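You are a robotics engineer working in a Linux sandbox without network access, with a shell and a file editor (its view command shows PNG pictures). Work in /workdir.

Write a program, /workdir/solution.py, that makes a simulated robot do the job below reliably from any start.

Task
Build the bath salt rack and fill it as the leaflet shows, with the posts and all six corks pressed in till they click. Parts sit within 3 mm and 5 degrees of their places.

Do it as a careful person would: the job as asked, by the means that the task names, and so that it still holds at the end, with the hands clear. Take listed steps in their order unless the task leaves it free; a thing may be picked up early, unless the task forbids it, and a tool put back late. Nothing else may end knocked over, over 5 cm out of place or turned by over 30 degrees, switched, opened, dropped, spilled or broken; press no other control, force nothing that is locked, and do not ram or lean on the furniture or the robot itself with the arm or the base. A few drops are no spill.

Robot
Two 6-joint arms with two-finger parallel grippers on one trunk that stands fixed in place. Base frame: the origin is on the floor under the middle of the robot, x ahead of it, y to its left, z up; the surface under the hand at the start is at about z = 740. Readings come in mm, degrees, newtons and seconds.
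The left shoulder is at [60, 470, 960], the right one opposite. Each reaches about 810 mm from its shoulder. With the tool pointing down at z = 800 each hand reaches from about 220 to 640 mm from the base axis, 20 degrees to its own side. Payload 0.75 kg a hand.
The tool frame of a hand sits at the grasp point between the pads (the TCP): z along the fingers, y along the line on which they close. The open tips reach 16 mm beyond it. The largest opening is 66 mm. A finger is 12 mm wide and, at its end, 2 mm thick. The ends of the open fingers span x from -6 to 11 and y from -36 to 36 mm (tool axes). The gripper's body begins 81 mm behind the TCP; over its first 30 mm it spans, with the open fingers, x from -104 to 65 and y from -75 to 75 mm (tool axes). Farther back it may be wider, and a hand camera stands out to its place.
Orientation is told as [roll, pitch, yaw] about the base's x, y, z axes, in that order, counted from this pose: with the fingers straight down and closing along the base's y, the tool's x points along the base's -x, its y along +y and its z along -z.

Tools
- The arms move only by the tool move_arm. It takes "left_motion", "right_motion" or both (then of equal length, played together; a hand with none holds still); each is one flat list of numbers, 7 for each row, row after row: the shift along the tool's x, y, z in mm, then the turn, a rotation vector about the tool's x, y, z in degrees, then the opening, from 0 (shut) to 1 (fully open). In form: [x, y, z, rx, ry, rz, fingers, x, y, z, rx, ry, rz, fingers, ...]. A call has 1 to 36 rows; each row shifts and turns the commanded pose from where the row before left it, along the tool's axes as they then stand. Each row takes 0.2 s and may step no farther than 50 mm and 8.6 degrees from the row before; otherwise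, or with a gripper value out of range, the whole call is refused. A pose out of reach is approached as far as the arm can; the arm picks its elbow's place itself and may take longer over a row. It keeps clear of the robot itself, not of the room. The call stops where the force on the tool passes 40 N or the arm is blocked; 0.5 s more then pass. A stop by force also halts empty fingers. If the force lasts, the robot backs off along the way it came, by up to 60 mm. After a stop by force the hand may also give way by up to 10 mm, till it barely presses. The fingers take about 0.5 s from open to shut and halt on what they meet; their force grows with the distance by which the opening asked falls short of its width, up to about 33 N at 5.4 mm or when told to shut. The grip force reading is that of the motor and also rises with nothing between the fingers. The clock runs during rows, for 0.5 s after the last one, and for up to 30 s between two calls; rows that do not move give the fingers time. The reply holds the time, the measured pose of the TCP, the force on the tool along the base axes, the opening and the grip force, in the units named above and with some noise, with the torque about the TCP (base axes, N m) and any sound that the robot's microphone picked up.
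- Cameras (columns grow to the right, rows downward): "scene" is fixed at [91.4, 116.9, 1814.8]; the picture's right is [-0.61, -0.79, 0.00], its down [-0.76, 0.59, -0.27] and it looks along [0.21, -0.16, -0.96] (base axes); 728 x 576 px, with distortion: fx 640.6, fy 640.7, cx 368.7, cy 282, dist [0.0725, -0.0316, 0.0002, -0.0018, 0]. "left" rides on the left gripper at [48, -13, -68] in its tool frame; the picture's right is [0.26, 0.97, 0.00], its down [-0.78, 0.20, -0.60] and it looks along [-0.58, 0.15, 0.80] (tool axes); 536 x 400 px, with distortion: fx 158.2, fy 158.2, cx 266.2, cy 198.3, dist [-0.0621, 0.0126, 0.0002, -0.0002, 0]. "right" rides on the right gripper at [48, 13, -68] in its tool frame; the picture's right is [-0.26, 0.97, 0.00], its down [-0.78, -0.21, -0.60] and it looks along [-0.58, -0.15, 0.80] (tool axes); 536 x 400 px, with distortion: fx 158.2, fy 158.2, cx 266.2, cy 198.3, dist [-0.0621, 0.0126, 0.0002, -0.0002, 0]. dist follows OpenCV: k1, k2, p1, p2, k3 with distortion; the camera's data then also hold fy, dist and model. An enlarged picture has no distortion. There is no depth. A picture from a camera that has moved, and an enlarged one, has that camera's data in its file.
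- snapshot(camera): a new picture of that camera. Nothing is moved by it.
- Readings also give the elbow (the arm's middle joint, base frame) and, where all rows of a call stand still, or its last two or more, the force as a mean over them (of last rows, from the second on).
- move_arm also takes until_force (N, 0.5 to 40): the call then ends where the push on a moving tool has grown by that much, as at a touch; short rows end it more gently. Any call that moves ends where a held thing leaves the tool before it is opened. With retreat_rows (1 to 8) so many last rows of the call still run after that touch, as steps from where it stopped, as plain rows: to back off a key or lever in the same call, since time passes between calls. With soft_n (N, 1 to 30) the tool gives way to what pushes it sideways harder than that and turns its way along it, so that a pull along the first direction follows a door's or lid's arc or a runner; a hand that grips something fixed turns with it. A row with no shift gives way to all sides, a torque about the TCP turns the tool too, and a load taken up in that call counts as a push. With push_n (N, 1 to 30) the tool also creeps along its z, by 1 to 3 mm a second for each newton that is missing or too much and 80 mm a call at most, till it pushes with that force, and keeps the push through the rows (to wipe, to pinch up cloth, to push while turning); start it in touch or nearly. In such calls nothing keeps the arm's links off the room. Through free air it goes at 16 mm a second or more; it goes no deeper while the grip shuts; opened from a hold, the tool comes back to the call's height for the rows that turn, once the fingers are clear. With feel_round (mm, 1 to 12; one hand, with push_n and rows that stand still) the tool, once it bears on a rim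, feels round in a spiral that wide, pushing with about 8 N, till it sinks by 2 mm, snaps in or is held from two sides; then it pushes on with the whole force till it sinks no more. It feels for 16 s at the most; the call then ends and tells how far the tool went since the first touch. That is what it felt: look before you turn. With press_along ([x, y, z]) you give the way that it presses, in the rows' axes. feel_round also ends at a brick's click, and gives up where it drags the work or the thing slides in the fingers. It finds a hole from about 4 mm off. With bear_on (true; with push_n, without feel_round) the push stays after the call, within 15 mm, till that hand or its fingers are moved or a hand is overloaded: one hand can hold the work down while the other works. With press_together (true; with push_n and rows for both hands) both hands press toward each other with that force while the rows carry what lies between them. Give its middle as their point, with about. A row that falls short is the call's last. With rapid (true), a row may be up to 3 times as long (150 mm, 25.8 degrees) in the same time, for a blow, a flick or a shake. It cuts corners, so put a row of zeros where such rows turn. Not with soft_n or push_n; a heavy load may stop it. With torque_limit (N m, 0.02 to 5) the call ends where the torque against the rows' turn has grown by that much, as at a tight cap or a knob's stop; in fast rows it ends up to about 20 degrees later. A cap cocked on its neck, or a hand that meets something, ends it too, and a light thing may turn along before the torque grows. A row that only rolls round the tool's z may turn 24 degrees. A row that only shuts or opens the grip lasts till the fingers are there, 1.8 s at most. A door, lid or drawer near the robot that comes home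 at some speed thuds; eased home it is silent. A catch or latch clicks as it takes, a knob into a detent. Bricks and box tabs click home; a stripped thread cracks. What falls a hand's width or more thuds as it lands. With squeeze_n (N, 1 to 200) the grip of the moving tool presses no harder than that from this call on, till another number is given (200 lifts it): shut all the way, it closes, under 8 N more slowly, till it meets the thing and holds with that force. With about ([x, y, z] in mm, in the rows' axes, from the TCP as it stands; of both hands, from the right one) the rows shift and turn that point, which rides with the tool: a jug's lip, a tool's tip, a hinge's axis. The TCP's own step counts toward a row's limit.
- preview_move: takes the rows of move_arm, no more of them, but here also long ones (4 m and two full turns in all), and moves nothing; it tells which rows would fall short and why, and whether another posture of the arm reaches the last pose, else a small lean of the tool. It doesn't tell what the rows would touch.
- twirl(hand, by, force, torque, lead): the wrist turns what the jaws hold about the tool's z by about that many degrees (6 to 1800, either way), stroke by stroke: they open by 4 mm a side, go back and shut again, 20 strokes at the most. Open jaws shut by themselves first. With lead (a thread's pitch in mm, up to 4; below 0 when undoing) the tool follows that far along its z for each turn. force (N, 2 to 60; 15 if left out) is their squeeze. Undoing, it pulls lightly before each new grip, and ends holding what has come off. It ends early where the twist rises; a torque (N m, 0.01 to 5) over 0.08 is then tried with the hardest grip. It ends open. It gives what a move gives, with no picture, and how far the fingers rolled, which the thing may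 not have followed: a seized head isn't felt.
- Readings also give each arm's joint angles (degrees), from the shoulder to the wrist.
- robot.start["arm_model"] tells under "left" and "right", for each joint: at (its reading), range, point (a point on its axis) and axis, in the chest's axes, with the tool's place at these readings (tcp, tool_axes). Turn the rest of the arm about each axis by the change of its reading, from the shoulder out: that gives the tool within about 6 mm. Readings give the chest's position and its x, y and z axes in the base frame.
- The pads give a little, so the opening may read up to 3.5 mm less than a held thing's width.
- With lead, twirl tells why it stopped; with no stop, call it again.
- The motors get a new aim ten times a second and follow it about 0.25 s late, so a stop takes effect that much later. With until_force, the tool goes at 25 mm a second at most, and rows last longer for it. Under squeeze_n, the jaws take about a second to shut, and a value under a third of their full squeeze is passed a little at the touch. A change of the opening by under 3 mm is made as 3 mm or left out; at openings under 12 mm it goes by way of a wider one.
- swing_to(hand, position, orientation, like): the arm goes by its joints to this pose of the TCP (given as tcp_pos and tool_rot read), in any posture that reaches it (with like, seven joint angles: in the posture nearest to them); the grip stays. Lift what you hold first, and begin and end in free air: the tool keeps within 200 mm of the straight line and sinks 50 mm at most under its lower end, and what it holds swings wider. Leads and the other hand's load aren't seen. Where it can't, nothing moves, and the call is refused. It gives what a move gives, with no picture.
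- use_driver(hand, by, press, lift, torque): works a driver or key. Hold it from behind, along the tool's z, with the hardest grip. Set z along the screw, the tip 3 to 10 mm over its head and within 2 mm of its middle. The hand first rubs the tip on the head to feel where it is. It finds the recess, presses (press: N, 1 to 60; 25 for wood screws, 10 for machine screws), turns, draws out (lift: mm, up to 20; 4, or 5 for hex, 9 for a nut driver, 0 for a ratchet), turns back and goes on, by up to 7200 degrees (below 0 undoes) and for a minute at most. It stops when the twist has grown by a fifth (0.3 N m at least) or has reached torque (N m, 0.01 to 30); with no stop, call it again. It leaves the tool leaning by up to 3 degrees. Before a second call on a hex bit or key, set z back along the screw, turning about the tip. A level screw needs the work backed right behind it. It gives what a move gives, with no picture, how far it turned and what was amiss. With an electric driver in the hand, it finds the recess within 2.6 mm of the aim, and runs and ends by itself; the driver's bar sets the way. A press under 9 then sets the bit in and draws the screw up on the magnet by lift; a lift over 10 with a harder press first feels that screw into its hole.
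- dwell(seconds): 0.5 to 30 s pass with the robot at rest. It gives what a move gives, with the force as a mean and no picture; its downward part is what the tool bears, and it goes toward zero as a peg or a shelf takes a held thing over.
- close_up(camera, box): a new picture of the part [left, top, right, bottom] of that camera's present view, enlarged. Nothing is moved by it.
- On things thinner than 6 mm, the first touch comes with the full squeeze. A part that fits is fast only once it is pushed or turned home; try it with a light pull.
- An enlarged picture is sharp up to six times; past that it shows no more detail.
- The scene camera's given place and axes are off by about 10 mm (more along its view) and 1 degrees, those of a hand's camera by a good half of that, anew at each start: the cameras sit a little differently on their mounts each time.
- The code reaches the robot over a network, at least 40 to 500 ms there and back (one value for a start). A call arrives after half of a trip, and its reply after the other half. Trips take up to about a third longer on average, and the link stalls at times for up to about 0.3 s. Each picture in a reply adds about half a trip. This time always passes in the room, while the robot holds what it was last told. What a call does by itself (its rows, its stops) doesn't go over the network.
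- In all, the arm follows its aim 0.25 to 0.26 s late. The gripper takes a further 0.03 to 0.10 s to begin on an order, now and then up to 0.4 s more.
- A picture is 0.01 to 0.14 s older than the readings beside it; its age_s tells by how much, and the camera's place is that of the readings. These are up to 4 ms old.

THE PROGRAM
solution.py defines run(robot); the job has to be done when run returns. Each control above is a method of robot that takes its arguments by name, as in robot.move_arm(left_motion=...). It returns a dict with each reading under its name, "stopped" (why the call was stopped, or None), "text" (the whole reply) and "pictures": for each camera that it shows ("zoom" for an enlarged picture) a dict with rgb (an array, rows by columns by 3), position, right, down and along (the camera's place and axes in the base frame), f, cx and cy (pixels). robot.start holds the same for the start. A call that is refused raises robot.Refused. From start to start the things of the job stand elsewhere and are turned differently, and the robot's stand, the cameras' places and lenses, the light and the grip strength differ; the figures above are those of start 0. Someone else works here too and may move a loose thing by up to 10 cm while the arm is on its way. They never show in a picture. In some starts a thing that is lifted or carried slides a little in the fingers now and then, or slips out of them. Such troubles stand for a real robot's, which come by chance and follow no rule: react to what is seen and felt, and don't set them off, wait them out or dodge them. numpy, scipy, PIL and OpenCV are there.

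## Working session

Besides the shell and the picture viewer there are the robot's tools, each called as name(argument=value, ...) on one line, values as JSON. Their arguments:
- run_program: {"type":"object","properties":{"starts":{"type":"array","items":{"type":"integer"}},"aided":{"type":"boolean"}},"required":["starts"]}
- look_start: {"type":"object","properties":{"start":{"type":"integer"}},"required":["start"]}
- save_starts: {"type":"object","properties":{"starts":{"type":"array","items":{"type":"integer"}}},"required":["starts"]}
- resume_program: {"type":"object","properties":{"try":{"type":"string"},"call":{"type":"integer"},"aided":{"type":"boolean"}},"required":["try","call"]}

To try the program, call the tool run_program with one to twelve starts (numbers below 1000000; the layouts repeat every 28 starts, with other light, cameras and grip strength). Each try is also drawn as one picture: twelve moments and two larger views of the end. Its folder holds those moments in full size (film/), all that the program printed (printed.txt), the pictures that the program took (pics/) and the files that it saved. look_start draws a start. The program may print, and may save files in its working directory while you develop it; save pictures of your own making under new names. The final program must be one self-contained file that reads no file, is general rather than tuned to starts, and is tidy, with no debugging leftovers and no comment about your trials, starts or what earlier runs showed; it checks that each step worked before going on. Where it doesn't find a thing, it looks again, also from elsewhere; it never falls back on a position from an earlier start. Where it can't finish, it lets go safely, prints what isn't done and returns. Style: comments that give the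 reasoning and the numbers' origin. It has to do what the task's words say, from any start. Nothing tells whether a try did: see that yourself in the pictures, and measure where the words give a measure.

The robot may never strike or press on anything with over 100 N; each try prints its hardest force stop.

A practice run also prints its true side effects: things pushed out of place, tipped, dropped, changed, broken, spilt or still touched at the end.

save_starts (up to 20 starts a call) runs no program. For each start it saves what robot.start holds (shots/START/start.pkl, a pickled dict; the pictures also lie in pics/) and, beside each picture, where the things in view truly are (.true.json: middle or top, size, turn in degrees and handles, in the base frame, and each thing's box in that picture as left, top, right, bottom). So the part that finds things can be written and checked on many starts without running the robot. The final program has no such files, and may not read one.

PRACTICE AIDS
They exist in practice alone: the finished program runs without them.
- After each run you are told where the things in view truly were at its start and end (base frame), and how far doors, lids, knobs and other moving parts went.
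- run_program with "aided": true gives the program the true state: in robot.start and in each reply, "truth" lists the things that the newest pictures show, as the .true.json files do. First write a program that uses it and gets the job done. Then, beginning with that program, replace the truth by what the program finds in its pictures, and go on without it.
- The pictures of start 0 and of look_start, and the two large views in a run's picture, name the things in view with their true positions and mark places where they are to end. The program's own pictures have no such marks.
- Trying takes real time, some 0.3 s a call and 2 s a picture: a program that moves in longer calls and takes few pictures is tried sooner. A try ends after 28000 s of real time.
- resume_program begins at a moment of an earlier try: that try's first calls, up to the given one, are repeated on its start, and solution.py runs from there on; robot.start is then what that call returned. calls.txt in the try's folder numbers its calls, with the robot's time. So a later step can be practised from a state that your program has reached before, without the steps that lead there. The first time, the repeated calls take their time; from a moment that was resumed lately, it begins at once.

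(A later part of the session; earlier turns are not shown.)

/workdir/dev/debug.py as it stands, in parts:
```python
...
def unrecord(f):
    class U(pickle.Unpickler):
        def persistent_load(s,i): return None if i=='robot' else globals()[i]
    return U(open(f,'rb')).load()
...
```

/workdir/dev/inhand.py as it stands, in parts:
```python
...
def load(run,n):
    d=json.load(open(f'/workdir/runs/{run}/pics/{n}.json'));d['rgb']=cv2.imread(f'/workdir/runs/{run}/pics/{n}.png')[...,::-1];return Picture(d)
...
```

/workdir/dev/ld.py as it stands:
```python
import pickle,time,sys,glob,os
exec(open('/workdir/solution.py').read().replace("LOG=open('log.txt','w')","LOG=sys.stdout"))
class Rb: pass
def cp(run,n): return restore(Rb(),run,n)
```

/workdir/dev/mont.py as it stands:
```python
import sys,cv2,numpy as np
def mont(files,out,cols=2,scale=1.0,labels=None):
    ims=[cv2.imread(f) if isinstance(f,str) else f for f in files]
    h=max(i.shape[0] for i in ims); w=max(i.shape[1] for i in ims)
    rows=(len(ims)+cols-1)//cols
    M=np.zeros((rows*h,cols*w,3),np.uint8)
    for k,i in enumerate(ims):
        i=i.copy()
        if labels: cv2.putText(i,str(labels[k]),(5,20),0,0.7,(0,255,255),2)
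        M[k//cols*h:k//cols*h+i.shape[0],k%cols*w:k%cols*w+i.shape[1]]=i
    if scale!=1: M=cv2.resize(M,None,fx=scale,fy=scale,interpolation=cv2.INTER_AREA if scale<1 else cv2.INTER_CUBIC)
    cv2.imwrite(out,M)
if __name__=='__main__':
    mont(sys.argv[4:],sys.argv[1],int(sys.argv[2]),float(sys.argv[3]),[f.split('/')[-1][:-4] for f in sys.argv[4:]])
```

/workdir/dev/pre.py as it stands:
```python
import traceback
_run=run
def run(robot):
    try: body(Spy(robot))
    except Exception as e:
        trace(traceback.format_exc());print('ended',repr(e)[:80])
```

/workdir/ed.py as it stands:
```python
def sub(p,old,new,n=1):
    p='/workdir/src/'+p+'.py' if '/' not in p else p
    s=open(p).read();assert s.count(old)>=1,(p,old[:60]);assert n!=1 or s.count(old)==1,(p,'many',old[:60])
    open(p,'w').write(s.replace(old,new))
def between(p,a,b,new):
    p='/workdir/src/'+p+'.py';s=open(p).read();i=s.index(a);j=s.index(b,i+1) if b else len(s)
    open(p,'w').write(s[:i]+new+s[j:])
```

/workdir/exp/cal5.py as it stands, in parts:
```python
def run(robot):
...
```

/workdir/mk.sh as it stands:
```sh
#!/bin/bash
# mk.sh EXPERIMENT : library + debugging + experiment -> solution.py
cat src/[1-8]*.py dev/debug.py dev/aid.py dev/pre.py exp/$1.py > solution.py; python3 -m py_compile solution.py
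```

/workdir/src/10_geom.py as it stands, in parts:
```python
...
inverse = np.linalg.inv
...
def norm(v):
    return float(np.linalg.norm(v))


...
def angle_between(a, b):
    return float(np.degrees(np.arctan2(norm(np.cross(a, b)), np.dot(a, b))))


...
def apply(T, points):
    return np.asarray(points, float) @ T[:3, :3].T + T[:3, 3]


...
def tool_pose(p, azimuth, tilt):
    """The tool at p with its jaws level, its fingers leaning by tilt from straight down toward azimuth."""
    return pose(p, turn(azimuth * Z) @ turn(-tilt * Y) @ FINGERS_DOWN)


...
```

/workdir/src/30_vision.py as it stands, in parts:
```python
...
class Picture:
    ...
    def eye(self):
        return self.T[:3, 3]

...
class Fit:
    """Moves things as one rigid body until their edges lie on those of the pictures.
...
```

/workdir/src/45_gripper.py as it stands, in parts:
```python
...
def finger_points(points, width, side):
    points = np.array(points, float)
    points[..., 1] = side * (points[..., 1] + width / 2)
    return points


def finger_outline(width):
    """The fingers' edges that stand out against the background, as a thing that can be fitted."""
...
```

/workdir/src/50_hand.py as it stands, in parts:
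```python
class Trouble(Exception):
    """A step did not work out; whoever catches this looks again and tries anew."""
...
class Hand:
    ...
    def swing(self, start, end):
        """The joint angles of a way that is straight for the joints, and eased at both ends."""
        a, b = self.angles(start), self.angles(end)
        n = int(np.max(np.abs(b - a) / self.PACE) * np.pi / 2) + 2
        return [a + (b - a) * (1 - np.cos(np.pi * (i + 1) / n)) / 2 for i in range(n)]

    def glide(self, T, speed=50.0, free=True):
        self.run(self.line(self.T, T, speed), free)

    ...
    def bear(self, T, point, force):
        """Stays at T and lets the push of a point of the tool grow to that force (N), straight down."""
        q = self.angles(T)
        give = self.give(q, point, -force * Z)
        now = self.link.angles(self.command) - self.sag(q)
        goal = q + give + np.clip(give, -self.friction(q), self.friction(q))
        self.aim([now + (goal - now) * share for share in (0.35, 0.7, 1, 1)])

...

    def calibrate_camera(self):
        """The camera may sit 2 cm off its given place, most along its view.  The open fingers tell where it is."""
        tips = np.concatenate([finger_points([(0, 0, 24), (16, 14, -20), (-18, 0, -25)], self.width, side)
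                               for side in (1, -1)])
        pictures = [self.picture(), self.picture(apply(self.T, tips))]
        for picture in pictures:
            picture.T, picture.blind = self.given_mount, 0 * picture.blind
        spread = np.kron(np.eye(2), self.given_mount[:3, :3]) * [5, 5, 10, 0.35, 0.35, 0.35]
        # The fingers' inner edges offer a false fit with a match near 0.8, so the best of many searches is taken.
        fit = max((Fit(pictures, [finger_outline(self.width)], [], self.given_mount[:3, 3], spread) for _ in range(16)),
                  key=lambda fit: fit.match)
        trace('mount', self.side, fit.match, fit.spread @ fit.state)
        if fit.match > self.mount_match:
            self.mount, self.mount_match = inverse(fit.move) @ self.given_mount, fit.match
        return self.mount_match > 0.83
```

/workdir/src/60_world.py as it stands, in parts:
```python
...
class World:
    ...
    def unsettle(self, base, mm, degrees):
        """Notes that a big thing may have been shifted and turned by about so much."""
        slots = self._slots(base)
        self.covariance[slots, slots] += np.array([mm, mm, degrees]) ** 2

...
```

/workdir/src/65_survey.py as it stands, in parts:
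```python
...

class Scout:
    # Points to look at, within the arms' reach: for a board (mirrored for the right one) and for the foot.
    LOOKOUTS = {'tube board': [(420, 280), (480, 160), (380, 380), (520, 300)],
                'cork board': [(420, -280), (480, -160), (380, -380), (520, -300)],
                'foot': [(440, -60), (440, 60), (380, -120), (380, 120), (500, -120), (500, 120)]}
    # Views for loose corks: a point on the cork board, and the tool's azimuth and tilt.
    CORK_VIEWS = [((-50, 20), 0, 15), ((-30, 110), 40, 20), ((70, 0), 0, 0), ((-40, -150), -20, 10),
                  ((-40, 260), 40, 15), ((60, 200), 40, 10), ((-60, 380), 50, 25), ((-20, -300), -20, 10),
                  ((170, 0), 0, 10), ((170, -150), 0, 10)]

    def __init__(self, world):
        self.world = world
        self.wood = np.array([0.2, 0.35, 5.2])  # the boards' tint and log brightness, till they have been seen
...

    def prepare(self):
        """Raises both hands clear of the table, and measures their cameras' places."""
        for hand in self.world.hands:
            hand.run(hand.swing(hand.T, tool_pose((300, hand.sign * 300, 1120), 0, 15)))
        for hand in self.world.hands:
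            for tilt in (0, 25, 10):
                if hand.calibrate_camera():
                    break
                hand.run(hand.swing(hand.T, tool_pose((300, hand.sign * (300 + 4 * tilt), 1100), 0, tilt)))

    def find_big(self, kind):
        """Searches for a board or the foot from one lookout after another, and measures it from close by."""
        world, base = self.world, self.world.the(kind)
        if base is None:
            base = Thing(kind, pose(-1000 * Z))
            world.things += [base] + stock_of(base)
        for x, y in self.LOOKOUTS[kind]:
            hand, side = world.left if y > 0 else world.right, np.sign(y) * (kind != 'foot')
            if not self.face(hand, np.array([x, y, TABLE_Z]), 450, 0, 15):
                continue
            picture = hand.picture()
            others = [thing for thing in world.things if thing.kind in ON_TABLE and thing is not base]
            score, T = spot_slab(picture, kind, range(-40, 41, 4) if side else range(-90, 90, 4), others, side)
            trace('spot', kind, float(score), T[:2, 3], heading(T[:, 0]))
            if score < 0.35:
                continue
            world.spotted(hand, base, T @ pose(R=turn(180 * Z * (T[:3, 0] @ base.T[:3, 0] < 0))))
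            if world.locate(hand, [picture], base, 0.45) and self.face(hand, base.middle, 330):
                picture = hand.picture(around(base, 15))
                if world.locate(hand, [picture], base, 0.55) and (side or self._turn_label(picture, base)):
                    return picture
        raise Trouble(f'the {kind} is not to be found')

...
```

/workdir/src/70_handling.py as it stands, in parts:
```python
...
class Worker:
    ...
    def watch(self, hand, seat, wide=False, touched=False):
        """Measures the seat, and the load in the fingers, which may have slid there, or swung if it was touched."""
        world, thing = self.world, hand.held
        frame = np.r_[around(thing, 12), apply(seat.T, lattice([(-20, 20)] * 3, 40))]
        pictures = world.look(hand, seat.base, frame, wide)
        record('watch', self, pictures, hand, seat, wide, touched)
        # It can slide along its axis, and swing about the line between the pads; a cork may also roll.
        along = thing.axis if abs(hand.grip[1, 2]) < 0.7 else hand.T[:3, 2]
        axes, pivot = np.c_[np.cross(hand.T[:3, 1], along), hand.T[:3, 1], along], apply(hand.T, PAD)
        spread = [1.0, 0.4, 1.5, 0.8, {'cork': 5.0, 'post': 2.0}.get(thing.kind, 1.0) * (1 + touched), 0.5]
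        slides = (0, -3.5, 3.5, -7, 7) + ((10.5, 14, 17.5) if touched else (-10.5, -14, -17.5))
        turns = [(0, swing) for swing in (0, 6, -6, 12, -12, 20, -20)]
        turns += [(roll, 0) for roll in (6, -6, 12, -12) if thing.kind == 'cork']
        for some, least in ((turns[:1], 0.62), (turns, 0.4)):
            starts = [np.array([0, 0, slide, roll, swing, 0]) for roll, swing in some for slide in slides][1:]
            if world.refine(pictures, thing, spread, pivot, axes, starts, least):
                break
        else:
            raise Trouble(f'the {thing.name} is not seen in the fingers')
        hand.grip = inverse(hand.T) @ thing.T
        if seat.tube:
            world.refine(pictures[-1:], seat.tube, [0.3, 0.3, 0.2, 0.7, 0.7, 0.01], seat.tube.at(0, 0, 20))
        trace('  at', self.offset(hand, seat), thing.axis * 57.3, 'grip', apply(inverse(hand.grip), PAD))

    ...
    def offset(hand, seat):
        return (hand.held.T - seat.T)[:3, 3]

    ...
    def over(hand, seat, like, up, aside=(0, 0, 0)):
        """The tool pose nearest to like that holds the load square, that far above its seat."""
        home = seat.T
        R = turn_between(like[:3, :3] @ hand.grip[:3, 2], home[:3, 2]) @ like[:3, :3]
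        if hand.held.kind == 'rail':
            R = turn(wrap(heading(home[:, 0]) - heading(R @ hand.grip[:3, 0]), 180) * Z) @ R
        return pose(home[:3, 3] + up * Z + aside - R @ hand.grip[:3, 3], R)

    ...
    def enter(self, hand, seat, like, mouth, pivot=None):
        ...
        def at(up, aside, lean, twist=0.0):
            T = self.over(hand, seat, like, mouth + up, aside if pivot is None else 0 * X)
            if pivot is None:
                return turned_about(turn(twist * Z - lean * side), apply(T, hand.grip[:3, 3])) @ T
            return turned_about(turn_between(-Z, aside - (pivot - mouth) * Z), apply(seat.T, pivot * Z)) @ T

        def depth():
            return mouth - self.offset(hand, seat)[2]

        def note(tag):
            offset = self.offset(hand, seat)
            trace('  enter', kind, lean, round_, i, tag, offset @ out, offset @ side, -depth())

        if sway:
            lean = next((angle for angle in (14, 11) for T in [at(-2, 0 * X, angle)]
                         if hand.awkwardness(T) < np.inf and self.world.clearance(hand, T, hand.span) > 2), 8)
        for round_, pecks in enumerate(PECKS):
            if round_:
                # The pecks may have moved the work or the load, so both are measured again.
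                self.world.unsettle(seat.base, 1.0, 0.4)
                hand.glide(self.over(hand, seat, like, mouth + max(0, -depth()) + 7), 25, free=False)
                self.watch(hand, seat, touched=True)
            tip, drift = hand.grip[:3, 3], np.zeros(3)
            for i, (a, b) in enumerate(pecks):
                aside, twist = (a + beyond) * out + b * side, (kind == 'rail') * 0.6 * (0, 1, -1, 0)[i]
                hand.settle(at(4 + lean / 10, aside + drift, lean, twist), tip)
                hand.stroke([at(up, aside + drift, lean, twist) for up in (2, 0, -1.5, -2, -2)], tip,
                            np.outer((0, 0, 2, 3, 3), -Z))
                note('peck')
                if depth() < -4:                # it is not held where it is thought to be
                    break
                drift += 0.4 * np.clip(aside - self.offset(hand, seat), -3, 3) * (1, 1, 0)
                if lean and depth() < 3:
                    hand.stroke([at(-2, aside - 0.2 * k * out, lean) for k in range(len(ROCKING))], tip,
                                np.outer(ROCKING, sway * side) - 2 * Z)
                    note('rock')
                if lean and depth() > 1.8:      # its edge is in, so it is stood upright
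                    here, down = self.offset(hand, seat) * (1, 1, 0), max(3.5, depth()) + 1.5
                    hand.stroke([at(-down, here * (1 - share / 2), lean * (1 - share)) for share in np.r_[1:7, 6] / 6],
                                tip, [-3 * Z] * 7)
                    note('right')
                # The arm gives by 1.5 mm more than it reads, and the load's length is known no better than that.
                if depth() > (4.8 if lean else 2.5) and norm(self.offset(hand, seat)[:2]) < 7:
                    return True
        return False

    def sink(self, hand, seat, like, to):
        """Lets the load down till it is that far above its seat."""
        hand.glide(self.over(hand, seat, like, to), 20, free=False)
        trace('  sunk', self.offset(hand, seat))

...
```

```bash
cd /workdir; cat > dev/t54.py <<'EOF'
import sys;sys.path.insert(0,'/workdir/dev')
exec(open('/workdir/dev/ld.py').read())
np.set_printoptions(precision=1,suppress=True,linewidth=200)
def trace(*a): pass
def pics(d,side,ks): return [Picture(p) for k in ks for p in d[side,k]]
def fits(ps,w,n):
    G=ps[0].T;sp=np.kron(np.eye(2),G[:3,:3])*[5,5,10,.35,.35,.35]
    return sorted((Fit(ps,[finger_outline(w)],[],G[:3,3],sp) for _ in range(n)),key=lambda f:-f.match)
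if __name__=='__main__':
  for f in sorted(glob.glob('/workdir/runs/050_*/cal.pkl')):
    d=pickle.load(open(f,'rb'))
    for side in ('left','right'):
        fs=fits(pics(d,side,range(5)),d[side,'w'],16);v0=(fs[0].spread@fs[0].state)[:3]
        o=[]
        for ks in ([0],[1],[2],[3],[4],[1,3],[1,2,3]):
            fs2=fits(pics(d,side,ks),d[side,'w'],16)
            good=[g for g in fs2 if norm((g.spread@g.state)[:3]-v0)<2];bad=[g for g in fs2 if g not in good]
            o.append('%.2f/%.2f(%2d)'%(good[0].match if good else 0,bad[0].match if bad else 0,len(good)))
        print(f.split('/')[3][9:],side[0],'%.2f'%fs[0].match,str(v0).ljust(20),' '.join(o))
EOF
python3 dev/t54.py; python3 - <<'EOF'
import pickle,cv2,numpy as np
rows=[]
for s,side in ((198,'left'),(199,'right'),(176,'left'),(155,'right')):
    d=pickle.load(open(f'/workdir/runs/050_start{s}/cal.pkl','rb'))
    rows.append(np.hstack([cv2.resize(d[side,k][1]['rgb'],(300,224),interpolation=cv2.INTER_AREA) for k in range(5)]))
cv2.imwrite('/tmp/m.png',np.vstack(rows)[...,::-1])
EOF
```

```text
109 l 0.94 [0.  1.9 0.6]        0.97/0.00(16) 0.97/0.00(16) 0.86/0.00(16) 0.94/0.00(16) 0.95/0.00(16) 0.94/0.00(16) 0.93/0.00(16)
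109 r 0.91 [ 2.8  1.5 -4.3]     0.91/0.00(16) 0.99/0.00(16) 0.86/0.00(16) 0.93/0.00(16) 0.85/0.00(16) 0.96/0.00(16) 0.93/0.00(16)
120 l 0.95 [-2.   0.3  8.5]     0.99/0.00(16) 0.95/0.00(16) 0.95/0.00(16) 0.97/0.00(16) 0.89/0.72(11) 0.96/0.00(16) 0.96/0.00(16)
120 r 0.92 [ 4.1 -2.5  1.9]     0.96/0.00(16) 0.97/0.00(16) 0.91/0.00(16) 0.95/0.00(16) 0.00/0.72( 0) 0.96/0.00(16) 0.94/0.00(16)
142 l 0.93 [ 1.2 -2.   2.9]     0.88/0.00(16) 0.93/0.00(16) 0.92/0.00(16) 0.93/0.00(16) 0.92/0.00(16) 0.93/0.00(16) 0.93/0.00(16)
142 r 0.93 [-3.1 -0.8 -5. ]     0.89/0.00(16) 0.92/0.00(16) 0.95/0.00(16) 0.97/0.00(16) 0.94/0.00(16) 0.94/0.00(16) 0.95/0.00(16)
150 l 0.94 [ 2.7  5.7 -3.1]     0.92/0.00(16) 0.99/0.00(16) 0.94/0.00(16) 0.95/0.00(16) 0.00/0.88( 0) 0.97/0.00(16) 0.96/0.00(16)
150 r 0.92 [ 4.3 -2.2 -0.7]     0.92/0.00(16) 0.97/0.00(16) 0.92/0.00(16) 0.92/0.00(16) 0.86/0.00(16) 0.95/0.00(16) 0.94/0.00(16)
155 l 0.91 [-5.9  0.5  9.4]     0.93/0.00(16) 0.95/0.00(16) 0.90/0.00(16) 0.93/0.00(16) 0.00/0.79( 0) 0.94/0.00(16) 0.92/0.00(16)
155 r 0.93 [  8.3   0.4 -10.6]  0.95/0.00(16) 0.93/0.00(16) 0.93/0.00(16) 0.94/0.00(16) 0.91/0.00(16) 0.94/0.00(16) 0.94/0.00(16)
171 l 0.92 [5.2 2.7 0.6]        0.93/0.00(16) 0.94/0.00(16) 0.94/0.00(16) 0.88/0.00(16) 0.94/0.00(16) 0.91/0.00(16) 0.93/0.00(16)
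171 r 0.94 [  8.1  -1.  -11.3]  0.91/0.00(16) 0.95/0.00(16) 0.97/0.00(16) 0.93/0.00(16) 0.95/0.00(16) 0.94/0.00(16) 0.95/0.00(16)
176 l 0.93 [ 7.1 -5.4 -9.5]     0.94/0.00(16) 0.97/0.00(16) 0.89/0.00(16) 0.94/0.00(16) 0.85/0.00(16) 0.97/0.00(16) 0.95/0.00(16)
176 r 0.92 [ 4.2 -5.5 -3. ]     0.94/0.00(16) 0.94/0.00(16) 0.90/0.00(16) 0.96/0.00(16) 0.87/0.80( 8) 0.95/0.00(16) 0.93/0.00(16)
184 l 0.93 [-3.2 -3.   1. ]     0.95/0.00(16) 0.94/0.00(16) 0.94/0.00(16) 0.92/0.00(16) 0.91/0.69(15) 0.94/0.00(16) 0.94/0.00(16)
184 r 0.94 [-0.4  1.2  3.6]     0.93/0.00(16) 0.96/0.00(16) 0.92/0.00(16) 0.97/0.00(16) 0.92/0.00(16) 0.97/0.00(16) 0.95/0.00(16)
190 l 0.93 [ 5.5 -6.5  3.8]     0.94/0.84( 6) 0.93/0.00(16) 0.92/0.00(16) 0.94/0.00(16) 0.91/0.00(16) 0.94/0.00(16) 0.93/0.00(16)
190 r 0.94 [-3.3  2.6 -2.3]     0.93/0.00(16) 0.94/0.00(16) 0.96/0.00(16) 0.96/0.00(16) 0.91/0.00(16) 0.96/0.00(16) 0.96/0.00(16)
198 l 0.88 [4.9 5.2 4.4]        0.00/0.72( 0) 0.86/0.00(16) 0.86/0.00(16) 0.90/0.00(16) 0.88/0.77( 6) 0.89/0.00(16) 0.88/0.00(16)
198 r 0.95 [-1.5 -2.7  0.8]     0.92/0.00(16) 0.94/0.00(16) 0.95/0.00(16) 0.99/0.00(16) 0.95/0.00(16) 0.96/0.00(16) 0.96/0.00(16)
199 l 0.93 [ 5.5  3.8 -0.9]     0.92/0.00(16) 0.95/0.00(16) 0.93/0.00(16) 0.92/0.00(16) 0.92/0.00(16) 0.93/0.00(16) 0.93/0.00(16)
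199 r 0.92 [ 1.2  4.1 -3. ]     0.89/0.00(16) 0.93/0.00(16) 0.94/0.00(16) 0.90/0.00(16) 0.92/0.00(16) 0.91/0.00(16) 0.92/0.00(16)
206 l 0.92 [-1.4 -1.7 -0.1]     0.96/0.00(16) 0.91/0.00(16) 0.91/0.00(16) 0.93/0.00(16) 0.89/0.00(16) 0.93/0.00(16) 0.93/0.00(16)
206 r 0.93 [2.5 7.8 7.8]        0.94/0.00(16) 0.98/0.00(16) 0.94/0.00(16) 0.94/0.00(16) 0.87/0.00(16) 0.96/0.00(16) 0.96/0.00(16)
```

View /tmp/m.png

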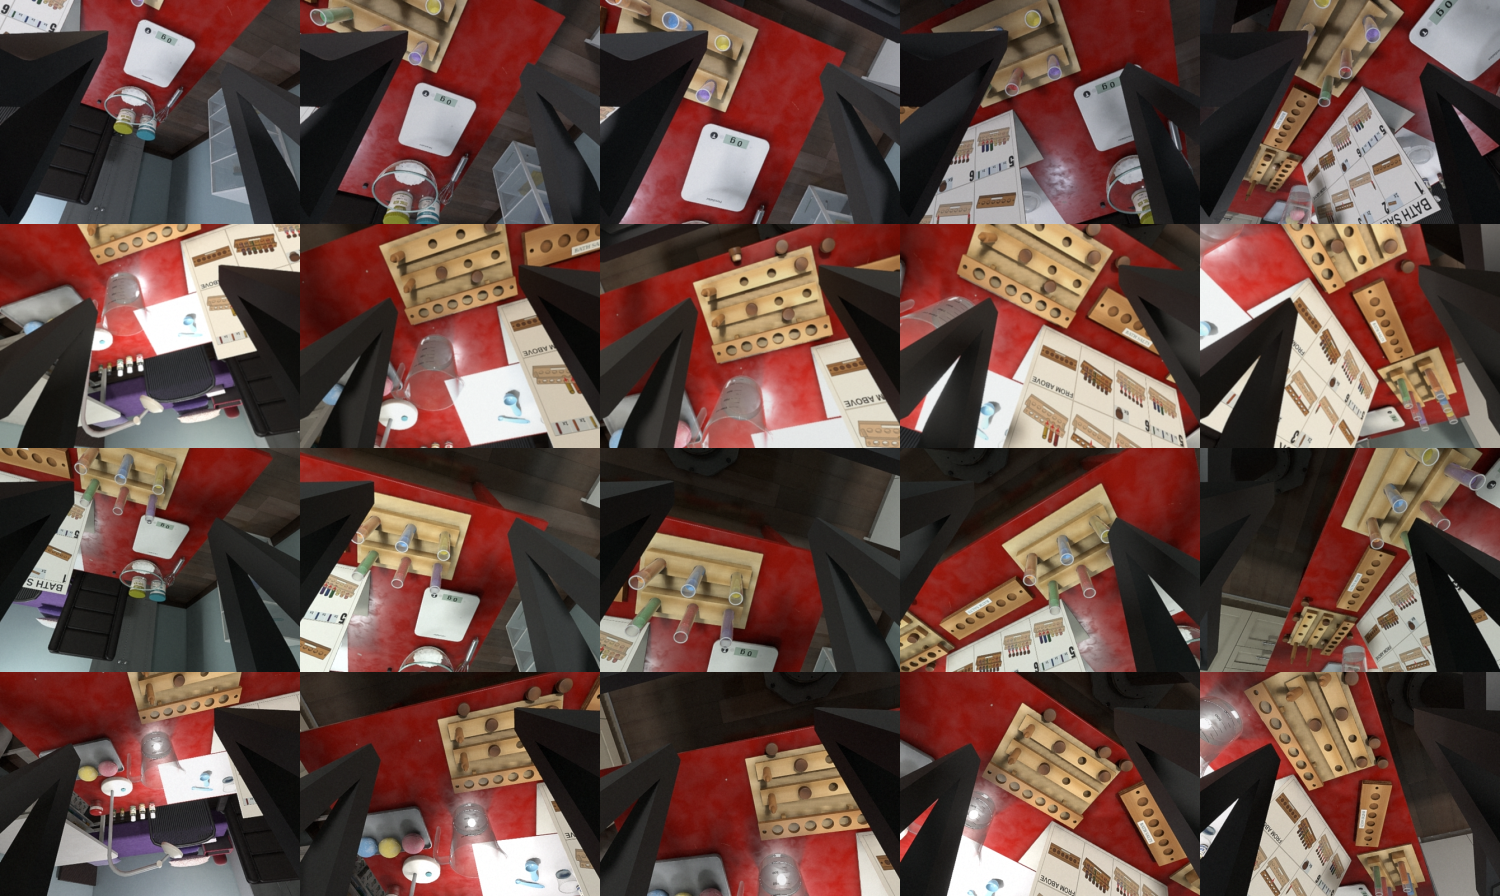

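```bash
cd /workdir && python3 - <<'EOF'
from ed import *
between('50_hand','    def calibrate_camera(self):','        return self.mount_match > 0.83\n','')
s=open('src/50_hand.py').read()
print(repr(s[-400:]))
EOF
cat ed.py; cat dev/t40.py; grep -n "mount_match" -r src
```

```text
"        box = [int(v) for v in np.r_[middle - half, middle + half]]\n            data = self.robot.close_up(camera=self.side, box=box)['pictures']['zoom']\n        picture = Picture(data)\n        self.update(picture.T @ inverse(self.given_mount))\n        picture.T = self.T @ self.mount\n        mask_fingers(picture, self.T, self.width)\n        return picture\n\n        return self.mount_match > 0.83\n\n\n"
def sub(p,old,new,n=1):
    p='/workdir/src/'+p+'.py' if '/' not in p else p
    s=open(p).read();assert s.count(old)>=1,(p,old[:60]);assert n!=1 or s.count(old)==1,(p,'many',old[:60])
    open(p,'w').write(s.replace(old,new))
def between(p,a,b,new):
    p='/workdir/src/'+p+'.py';s=open(p).read();i=s.index(a);j=s.index(b,i+1) if b else len(s)
    open(p,'w').write(s[:i]+new+s[j:])
"""old vs new finger mask on recorded watches"""
import os;os.environ['OMP_NUM_THREADS']=os.environ['OPENBLAS_NUM_THREADS']='1'
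exec(open('/workdir/dev/ld.py').read());cv2.setNumThreads(1)
last=[0]
def trace(*a):
    if a[0]=='  refine' and not last[1:]: last.append(a[2])
def show(*a):pass
def record(*a):pass
part,runs=int(sys.argv[1]),sys.argv[3:];out=[]
for d in sorted(sum([glob.glob(f'/workdir/runs/{r}_*') for r in runs],[]))[part::2]:
    for f in sorted(glob.glob(d+'/rec/*watch.pkl')):
        try: w,pics,hand,seat,wide,touched=unrecord(f)
        except Exception as e: continue
        thing=hand.held;T0,G0=thing.T,hand.grip;w.world.look=lambda *a:pics;seat.tube,tube=seat.tube,seat.tube and seat.tube.T
        row=dict(f=f[14:],kind=thing.kind,wide=wide,touched=touched,before=G0)
        for mode in ('old','new'):
            thing.T,hand.grip=T0,G0
            for p in pics:
                mask_fingers(p,hand.T,hand.width)
                if mode=='old': p.blind_from=0*p.blind
            ms=[];rf=World.refine
            def spy(self,pictures,th,*a,**k):
                if th is not thing: return True
                del last[1:];r=rf(self,pictures,th,*a,**k);ms.append(last[1]);return r
            World.refine=spy
            try: w.watch(hand,seat,wide,touched);row[mode]=hand.grip,ms
            except Trouble: row[mode]=None,ms
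            World.refine=rf
        out.append(row)
    pickle.dump(out,open(f'/tmp/{sys.argv[2]}{part}.pkl','wb'))
src/50_hand.py:39:        self.mount_match = 0.6                  # a fit of the camera's place has to beat this
src/50_hand.py:262:        return self.mount_match > 0.83
```

```bash
cd /workdir && python3 - <<'EOF'
from ed import *
sub('50_hand','''        return self.mount_match > 0.83
''','''    def picture_fingers(self):
        """A whole and an enlarged picture of the open fingers, placed in the tool frame as the task gives it."""
        tips = np.concatenate([finger_points([(0, 0, 24), (16, 14, -20), (-18, 0, -25)], self.width, side)
                               for side in (1, -1)])
        pictures = [self.picture(), self.picture(apply(self.T, tips))]
        for picture in pictures:
            picture.T, picture.blind = self.given_mount, 0 * picture.blind
        return pictures

    def calibrate_camera(self, pictures):
        """The camera may sit 2 cm off its given place, most along its view.  Pictures of the fingers tell where it is.

        Returns the share of their outline that was found.
        """
        spread = np.kron(np.eye(2), self.given_mount[:3, :3]) * [5, 5, 10, 0.35, 0.35, 0.35]
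        # The fingers' inner edges offer a false fit with a match near 0.8, so the best of many searches is taken.
        fit = max((Fit(pictures, [finger_outline(self.width)], [], self.given_mount[:3, 3], spread) for _ in range(16)),
                  key=lambda fit: fit.match)
        trace('mount', self.side, fit.match, fit.spread @ fit.state)
        self.mount = inverse(fit.move) @ self.given_mount
        return fit.match
''')
sub('50_hand',"        self.mount_match = 0.6                  # a fit of the camera's place has to beat this\n",'')
between('65_survey','    def prepare(self):','    def find_big','''    def prepare(self):
        """Raises both hands clear of the table, and measures their cameras' places by two views or more."""
        for hand in self.world.hands:
            hand.run(hand.swing(hand.T, tool_pose((300, hand.sign * 300, 1120), 0, 15)))
        for hand in self.world.hands:
            pictures, match = [], 0.0
            for i, ((x, y, z), azimuth, tilt) in enumerate(self.FINGER_VIEWS):
                hand.run(hand.swing(hand.T, tool_pose((x, hand.sign * y, z), hand.sign * azimuth, tilt)))
                pictures += hand.picture_fingers()
                match = hand.calibrate_camera(pictures) if i else 0.0
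                if match > 0.85:
                    break
            if match < 0.6:
                raise Trouble(f'the {hand.side} camera does not make out its fingers')

''')
sub('65_survey','''class Scout:
''','''class Scout:
    # Poses of the left tool (place, azimuth, tilt) in which the table lies behind its fingers.  They are
    # black, and their outline is lost against a dark room.
    FINGER_VIEWS = [((320, 300, 1080), 0, -10), ((340, 280, 1060), -45, -15), ((320, 300, 1060), 0, -25)]
''')
sub('65_survey',"            pictures, match = [], 0.0\n","            pictures = []\n")
sub('70_handling','''        turns = [(0, swing) for swing in (0, 6, -6, 12, -12, 20, -20)]
        turns += [(roll, 0) for roll in (6, -6, 12, -12) if thing.kind == 'cork']
        for some, least in ((turns[:1], 0.62), (turns, 0.4)):
''','''        turns = [(0, swing) for swing in (0, 6, -6, 12, -12, 20, -20)]
        turns += [(roll, 0) for roll in (6, -6, 12, -12) if thing.kind == 'cork']
        turns += [(0, way * swing) for swing in (27, 34, 41, 48) for way in (1, -1) if thing.kind == 'post']
        for some, least in ((turns[:1], 0.62), (turns, 0.4)):
''')
EOF
./mk.sh full; cat > dev/t55.py <<'EOF'
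import os
exec(open('/workdir/dev/ld.py').read())
np.set_printoptions(precision=1,suppress=True,linewidth=200)
def record(*a):pass
os.chdir('/tmp');os.system('rm -rf /tmp/v')
for f in sorted(glob.glob('/workdir/runs/044_start198/rec/01[2-5]*watch.pkl')):
    w,pics,hand,seat,wide,touched=unrecord(f);w.world.look=lambda *a:pics
    print(f[-15:],wide,touched);t=time.time()
    try: w.watch(hand,seat,wide,touched)
    except Trouble as e: print(e)
    print('   %.1f s'%(time.time()-t))
EOF
python3 dev/t55.py; python3 dev/mont.py /tmp/m.png 4 0.5 $(ls /tmp/v/*.jpg | awk 'NR%2==0' | head -8)
```

```text
/0122_watch.pkl False True
[0]   refine post 0.17 103 [ 0.3  0.2  1.9 -0.6  3.9  0. ] [0.5 0.4 0.3 0.7 0.8 0.5]
[0]   refine post 0.81 84 [ -1.7  -0.    0.5  -0.8 -36.1  -0.1] [0.3 0.2 0.3 0.4 0.2 0.5]
[0]   at [24.7 -3.5 26.8] [-32.1   9.5  46.5] grip [-0.1 -1.3 43.4]
   5.1 s
/0127_watch.pkl True False
[0]   refine post 0.15 201 [ 0.7  0.2  2.2 -0.3  2.6  0. ] [0.7 0.3 0.5 0.5 0.9 0.5]
[0]   refine post 0.72 161 [ -1.6  -0.1   0.2  -0.5 -35.9  -0.1] [0.3 0.1 0.3 0.3 0.3 0.5]
[0]   at [21.7  7.8 42.6] [-29.5 -15.9  46.5] grip [-0.  -1.3 43.7]
   8.6 s
/0131_watch.pkl True False
[0]   refine post 0.16 200 [ 1.3  0.5  3.5  0.1 -0.8 -0. ] [0.2 0.5 0.4 0.7 0.4 0.5]
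[0]   refine post 0.75 163 [ -1.9  -0.    0.6  -0.4 -36.1  -0.1] [0.1 0.3 0.3 0.2 0.4 0.5]
[0]   at [-7.7 24.4 42.5] [ 10.9 -32.3  46.1] grip [-0.1 -1.4 43.2]
   8.8 s
/0135_watch.pkl True False
[0]   refine post 0.16 193 [ -1.    0.1 -20.1   0.2   0.7   0. ] [0.4 0.6 0.6 0.4 0.3 0.5]
[0]   refine post 0.77 162 [ -1.9   0.1   0.6  -0.  -36.1  -0.2] [0.2 0.3 0.3 0.4 0.3 0.5]
[0]   at [-17.7  18.4  40.4] [ 23.6 -24.2  46.3] grip [-0.2 -1.4 43.3]
   8.3 s
/0139_watch.pkl True False
[0]   refine post 0.26 208 [-0.  -0.1  0.   0.3 -0.5 -0. ] [0.2 0.6 0.3 0.7 0.4 0.5]
[0]   refine post 0.75 162 [ -1.8  -0.1   0.5  -0.3 -36.   -0.2] [0.1 0.3 0.3 0.2 0.4 0.5]
[0]   at [ 3.3 26.1 40. ] [ -3.6 -33.5  46.3] grip [ 0.  -1.4 43.3]
   8.6 s
/0143_watch.pkl True False
[0]   refine post 0.08 206 [ 0.2  0.1 -0.1 -0.2  1.3  0. ] [0.8 0.4 0.3 0.9 1.5 0.5]
[0]   refine post 0.74 163 [ -2.   -0.1   0.7  -0.2 -36.1  -0.2] [0.3 0.2 0.3 0.4 0.3 0.5]
[0]   at [-20.3   9.5  41.8] [ 31.3 -12.7  46.3] grip [-0.1 -1.4 43.1]
   8.1 s
/0148_watch.pkl True False
[0]   refine post 0.16 205 [-0.5  0.1  2.6  0.3  3.6  0. ] [0.3 0.5 0.2 0.7 0.5 0.5]
[0]   refine post 0.75 163 [ -1.6  -0.1   0.2   0.1 -35.9  -0.2] [0.2 0.3 0.3 0.4 0.3 0.5]
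[0]   at [ 16.  -16.   37.1] [-25.5  21.4  46.6] grip [-0.1 -1.3 43.7]
   8.5 s
/0152_watch.pkl True False
[0]   refine post 0.25 200 [ 0.6  0.5  3.7 -0.5  0.4 -0. ] [0.5 0.5 0.2 0.9 0.9 0.5]
[0]   refine post 0.73 162 [ -1.5  -0.1   0.2   0.  -35.9  -0.2] [0.2 0.2 0.3 0.3 0.4 0.5]
[0]   at [16.  18.7 39.3] [-19.8 -27.   46.5] grip [ 0.  -1.3 43.8]
   8.7 s
/0155_watch.pkl True False
[0]   refine post 0.09 208 [-0.2 -0.1  1.3  0.3 -0.9 -0. ] [0.4 0.7 0.4 1.2 0.8 0.5]
[0]   refine post 0.72 162 [ -1.5  -0.2   0.1   0.1 -35.9  -0.2] [0.2 0.3 0.3 0.2 0.4 0.5]
[0]   at [15.5 25.5 40.8] [-12.5 -32.1  45.8] grip [ 0.1 -1.3 43.8]
   8.5 s
/0158_watch.pkl True False
[0]   refine post 0.15 195 [ -0.8  -0.2 -12.8   0.2  -1.3  -0. ] [0.4 0.5 0.4 0.6 0.6 0.5]
[0]   refine post 0.69 161 [ -1.4  -0.2  -0.    0.1 -36.   -0.2] [0.2 0.3 0.3 0.2 0.4 0.5]
[0]   at [12.7 25.1 40. ] [-12.4 -31.9  46. ] grip [ 0.1 -1.3 44. ]
   8.5 s
```

View /tmp/m.png

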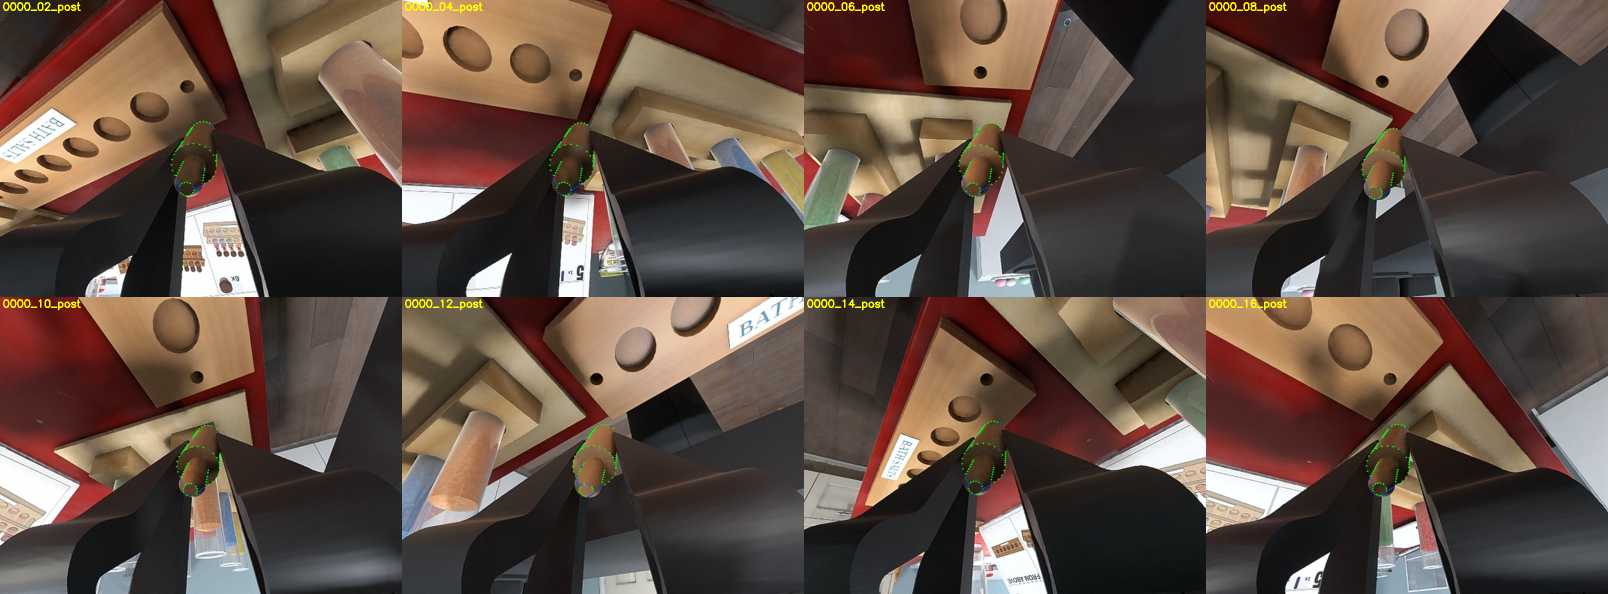

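```bash
cd /workdir && python3 - <<'EOF'
from ed import *
sub('70_handling','''            if round_:
                # The pecks may have moved the work or the load, so both are measured again.
                self.world.unsettle(seat.base, 1.0, 0.4)
                hand.glide(self.over(hand, seat, like, mouth + max(0, -depth()) + 7), 25, free=False)
                self.watch(hand, seat, touched=True)
            tip, drift = hand.grip[:3, 3], np.zeros(3)
            for i, (a, b) in enumerate(pecks):
                aside, twist = (a + beyond) * out + b * side, (kind == 'rail') * 0.6 * (0, 1, -1, 0)[i]
''','''            drift = np.zeros(3)
            for i, (a, b) in enumerate(pecks):
                # A post's long lever lets a single peck swing it in the fingers; the rest is checked once a round.
                if kind == 'post' if i else round_:
                    self.back_off(hand, seat, like, mouth + max(0, -depth()) + 7)
                tip = hand.grip[:3, 3]
                aside, twist = (a + beyond) * out + b * side, (kind == 'rail') * 0.6 * (0, 1, -1, 0)[i]
''')
sub('70_handling','''                    note('rock')
                if lean and depth() > 1.8:''','''                    note('rock')
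                    if depth() < 1.8:           # drawn inward, the arm hangs on its friction and no longer bears down
                        hand.bear(at(-2, self.offset(hand, seat) * (1, 1, 0), lean), tip, 3)
                        note('bear')
                if lean and depth() > 1.8:''')
sub('70_handling','''    def sink(self, hand, seat, like, to):''','''    def back_off(self, hand, seat, like, to):
        """Lifts the load off a hole that it has missed, and measures both again, since either may have moved."""
        self.world.unsettle(seat.base, 1.0, 0.4)
        hand.glide(self.over(hand, seat, like, to), 25, free=False)
        self.watch(hand, seat, touched=True)
        if angle_between(hand.held.axis, Z) > 15:       # the hand would have to turn too far to go on from here
            raise Trouble(f'the {hand.held.name} has swung in the fingers')

    def sink(self, hand, seat, like, to):''')
sub('70_handling',"                if kind == 'post' if i else round_:\n","                if (round_ and not i) or (i and kind == 'post'):\n")
EOF
cat exp/inject2.py; cat exp/full.py; cat dev/debug.py | sed -n 24,80p
```

```text
def body(robot):
    global POST_PUSH
    approach=Worker.approach;n=[0]
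    def approach2(w,hand,seat):
        like=approach(w,hand,seat);n[0]+=1
        if n[0]==1:
            hand.grip=hand.grip@pose((2.5,2.5,-9));hand.update();trace('INJECTED wrong grip')
        return like
    Worker.approach=approach2
    job=Job(robot);job.survey();job.persist(job.set_foot)
    names=sorted(['left post','right post'],key=lambda name:-job.seats[name].T[1,3])
    job.install_all(names[:1],job.world.right)
    POST_PUSH=4
    job.install_all(names[1:],job.world.right)
    job.scout.park(job.world.right)
    print([(k,s.done,s.clicked) for k,s in job.seats.items() if 'post' in k])
def body(robot): _run(robot)
import sys,types
def _reg():
    m=sys.modules.setdefault(Hand.__module__,types.ModuleType(Hand.__module__))
    for k,v in list(globals().items()):
        if isinstance(v,type) and not hasattr(m,k): setattr(m,k,v)
class _P(pickle.Pickler):
    def persistent_id(s,o):
        if isinstance(o,Spy): return 'robot'
        if isinstance(o,type) and globals().get(o.__name__) is o: return o.__name__
def checkpoint(W,tag=''):
    os.makedirs('cp',exist_ok=True);trace('CHECKPOINT',tag)
    with open(f'cp/{CALLS[0]}.pkl','wb') as f: _P(f).dump(W)
def _pic_get(p): return dict(jpg=cv2.imencode('.jpg',p.rgb.astype(np.uint8),[cv2.IMWRITE_JPEG_QUALITY,97,cv2.IMWRITE_JPEG_SAMPLING_FACTOR,cv2.IMWRITE_JPEG_SAMPLING_FACTOR_444])[1],blind=cv2.imencode('.png',(p.blind*255).astype(np.uint8))[1],**{'from':cv2.imencode('.png',np.minimum(p.blind_from,255).astype(np.uint8))[1]},T=p.T,focal=p.focal,centre=p.centre,dist=p.dist)
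def _pic_set(p,d):
    if 'jpg' not in d: p.__dict__.update(d);p.whole=p.dist.any();return
    T=d['T'];p.__init__(dict(rgb=cv2.imdecode(d['jpg'],1),f=d['focal'][0],fy=d['focal'][1],cx=d['centre'][0],cy=d['centre'][1],dist=d['dist'],right=T[:3,0],down=T[:3,1],along=T[:3,2],position=T[:3,3]))
    p.blind=cv2.imdecode(d['blind'],0).astype(np.float32)/255
    if 'from' in d: p.blind_from=cv2.imdecode(d['from'],0).astype(np.float32)
Picture.__getstate__=_pic_get;Picture.__setstate__=_pic_set
Clues.__getstate__=lambda c:dict(picture=c.picture,wood=c.wood)
def record(tag,*objs):
    os.makedirs('rec',exist_ok=True)
    with open(f'rec/{CALLS[0]:04d}_{tag}.pkl','wb') as f: _P(f).dump(objs)
def unrecord(f):
    class U(pickle.Unpickler):
        def persistent_load(s,i): return None if i=='robot' else globals()[i]
    return U(open(f,'rb')).load()
def restore(robot,run,n):
    class U(pickle.Unpickler):
        def persistent_load(s,i): return robot if i=='robot' else globals()[i]
    CALLS[0]=n
    return U(open(f'/workdir/runs/{run}/cp/{n}.pkl','rb')).load()
```

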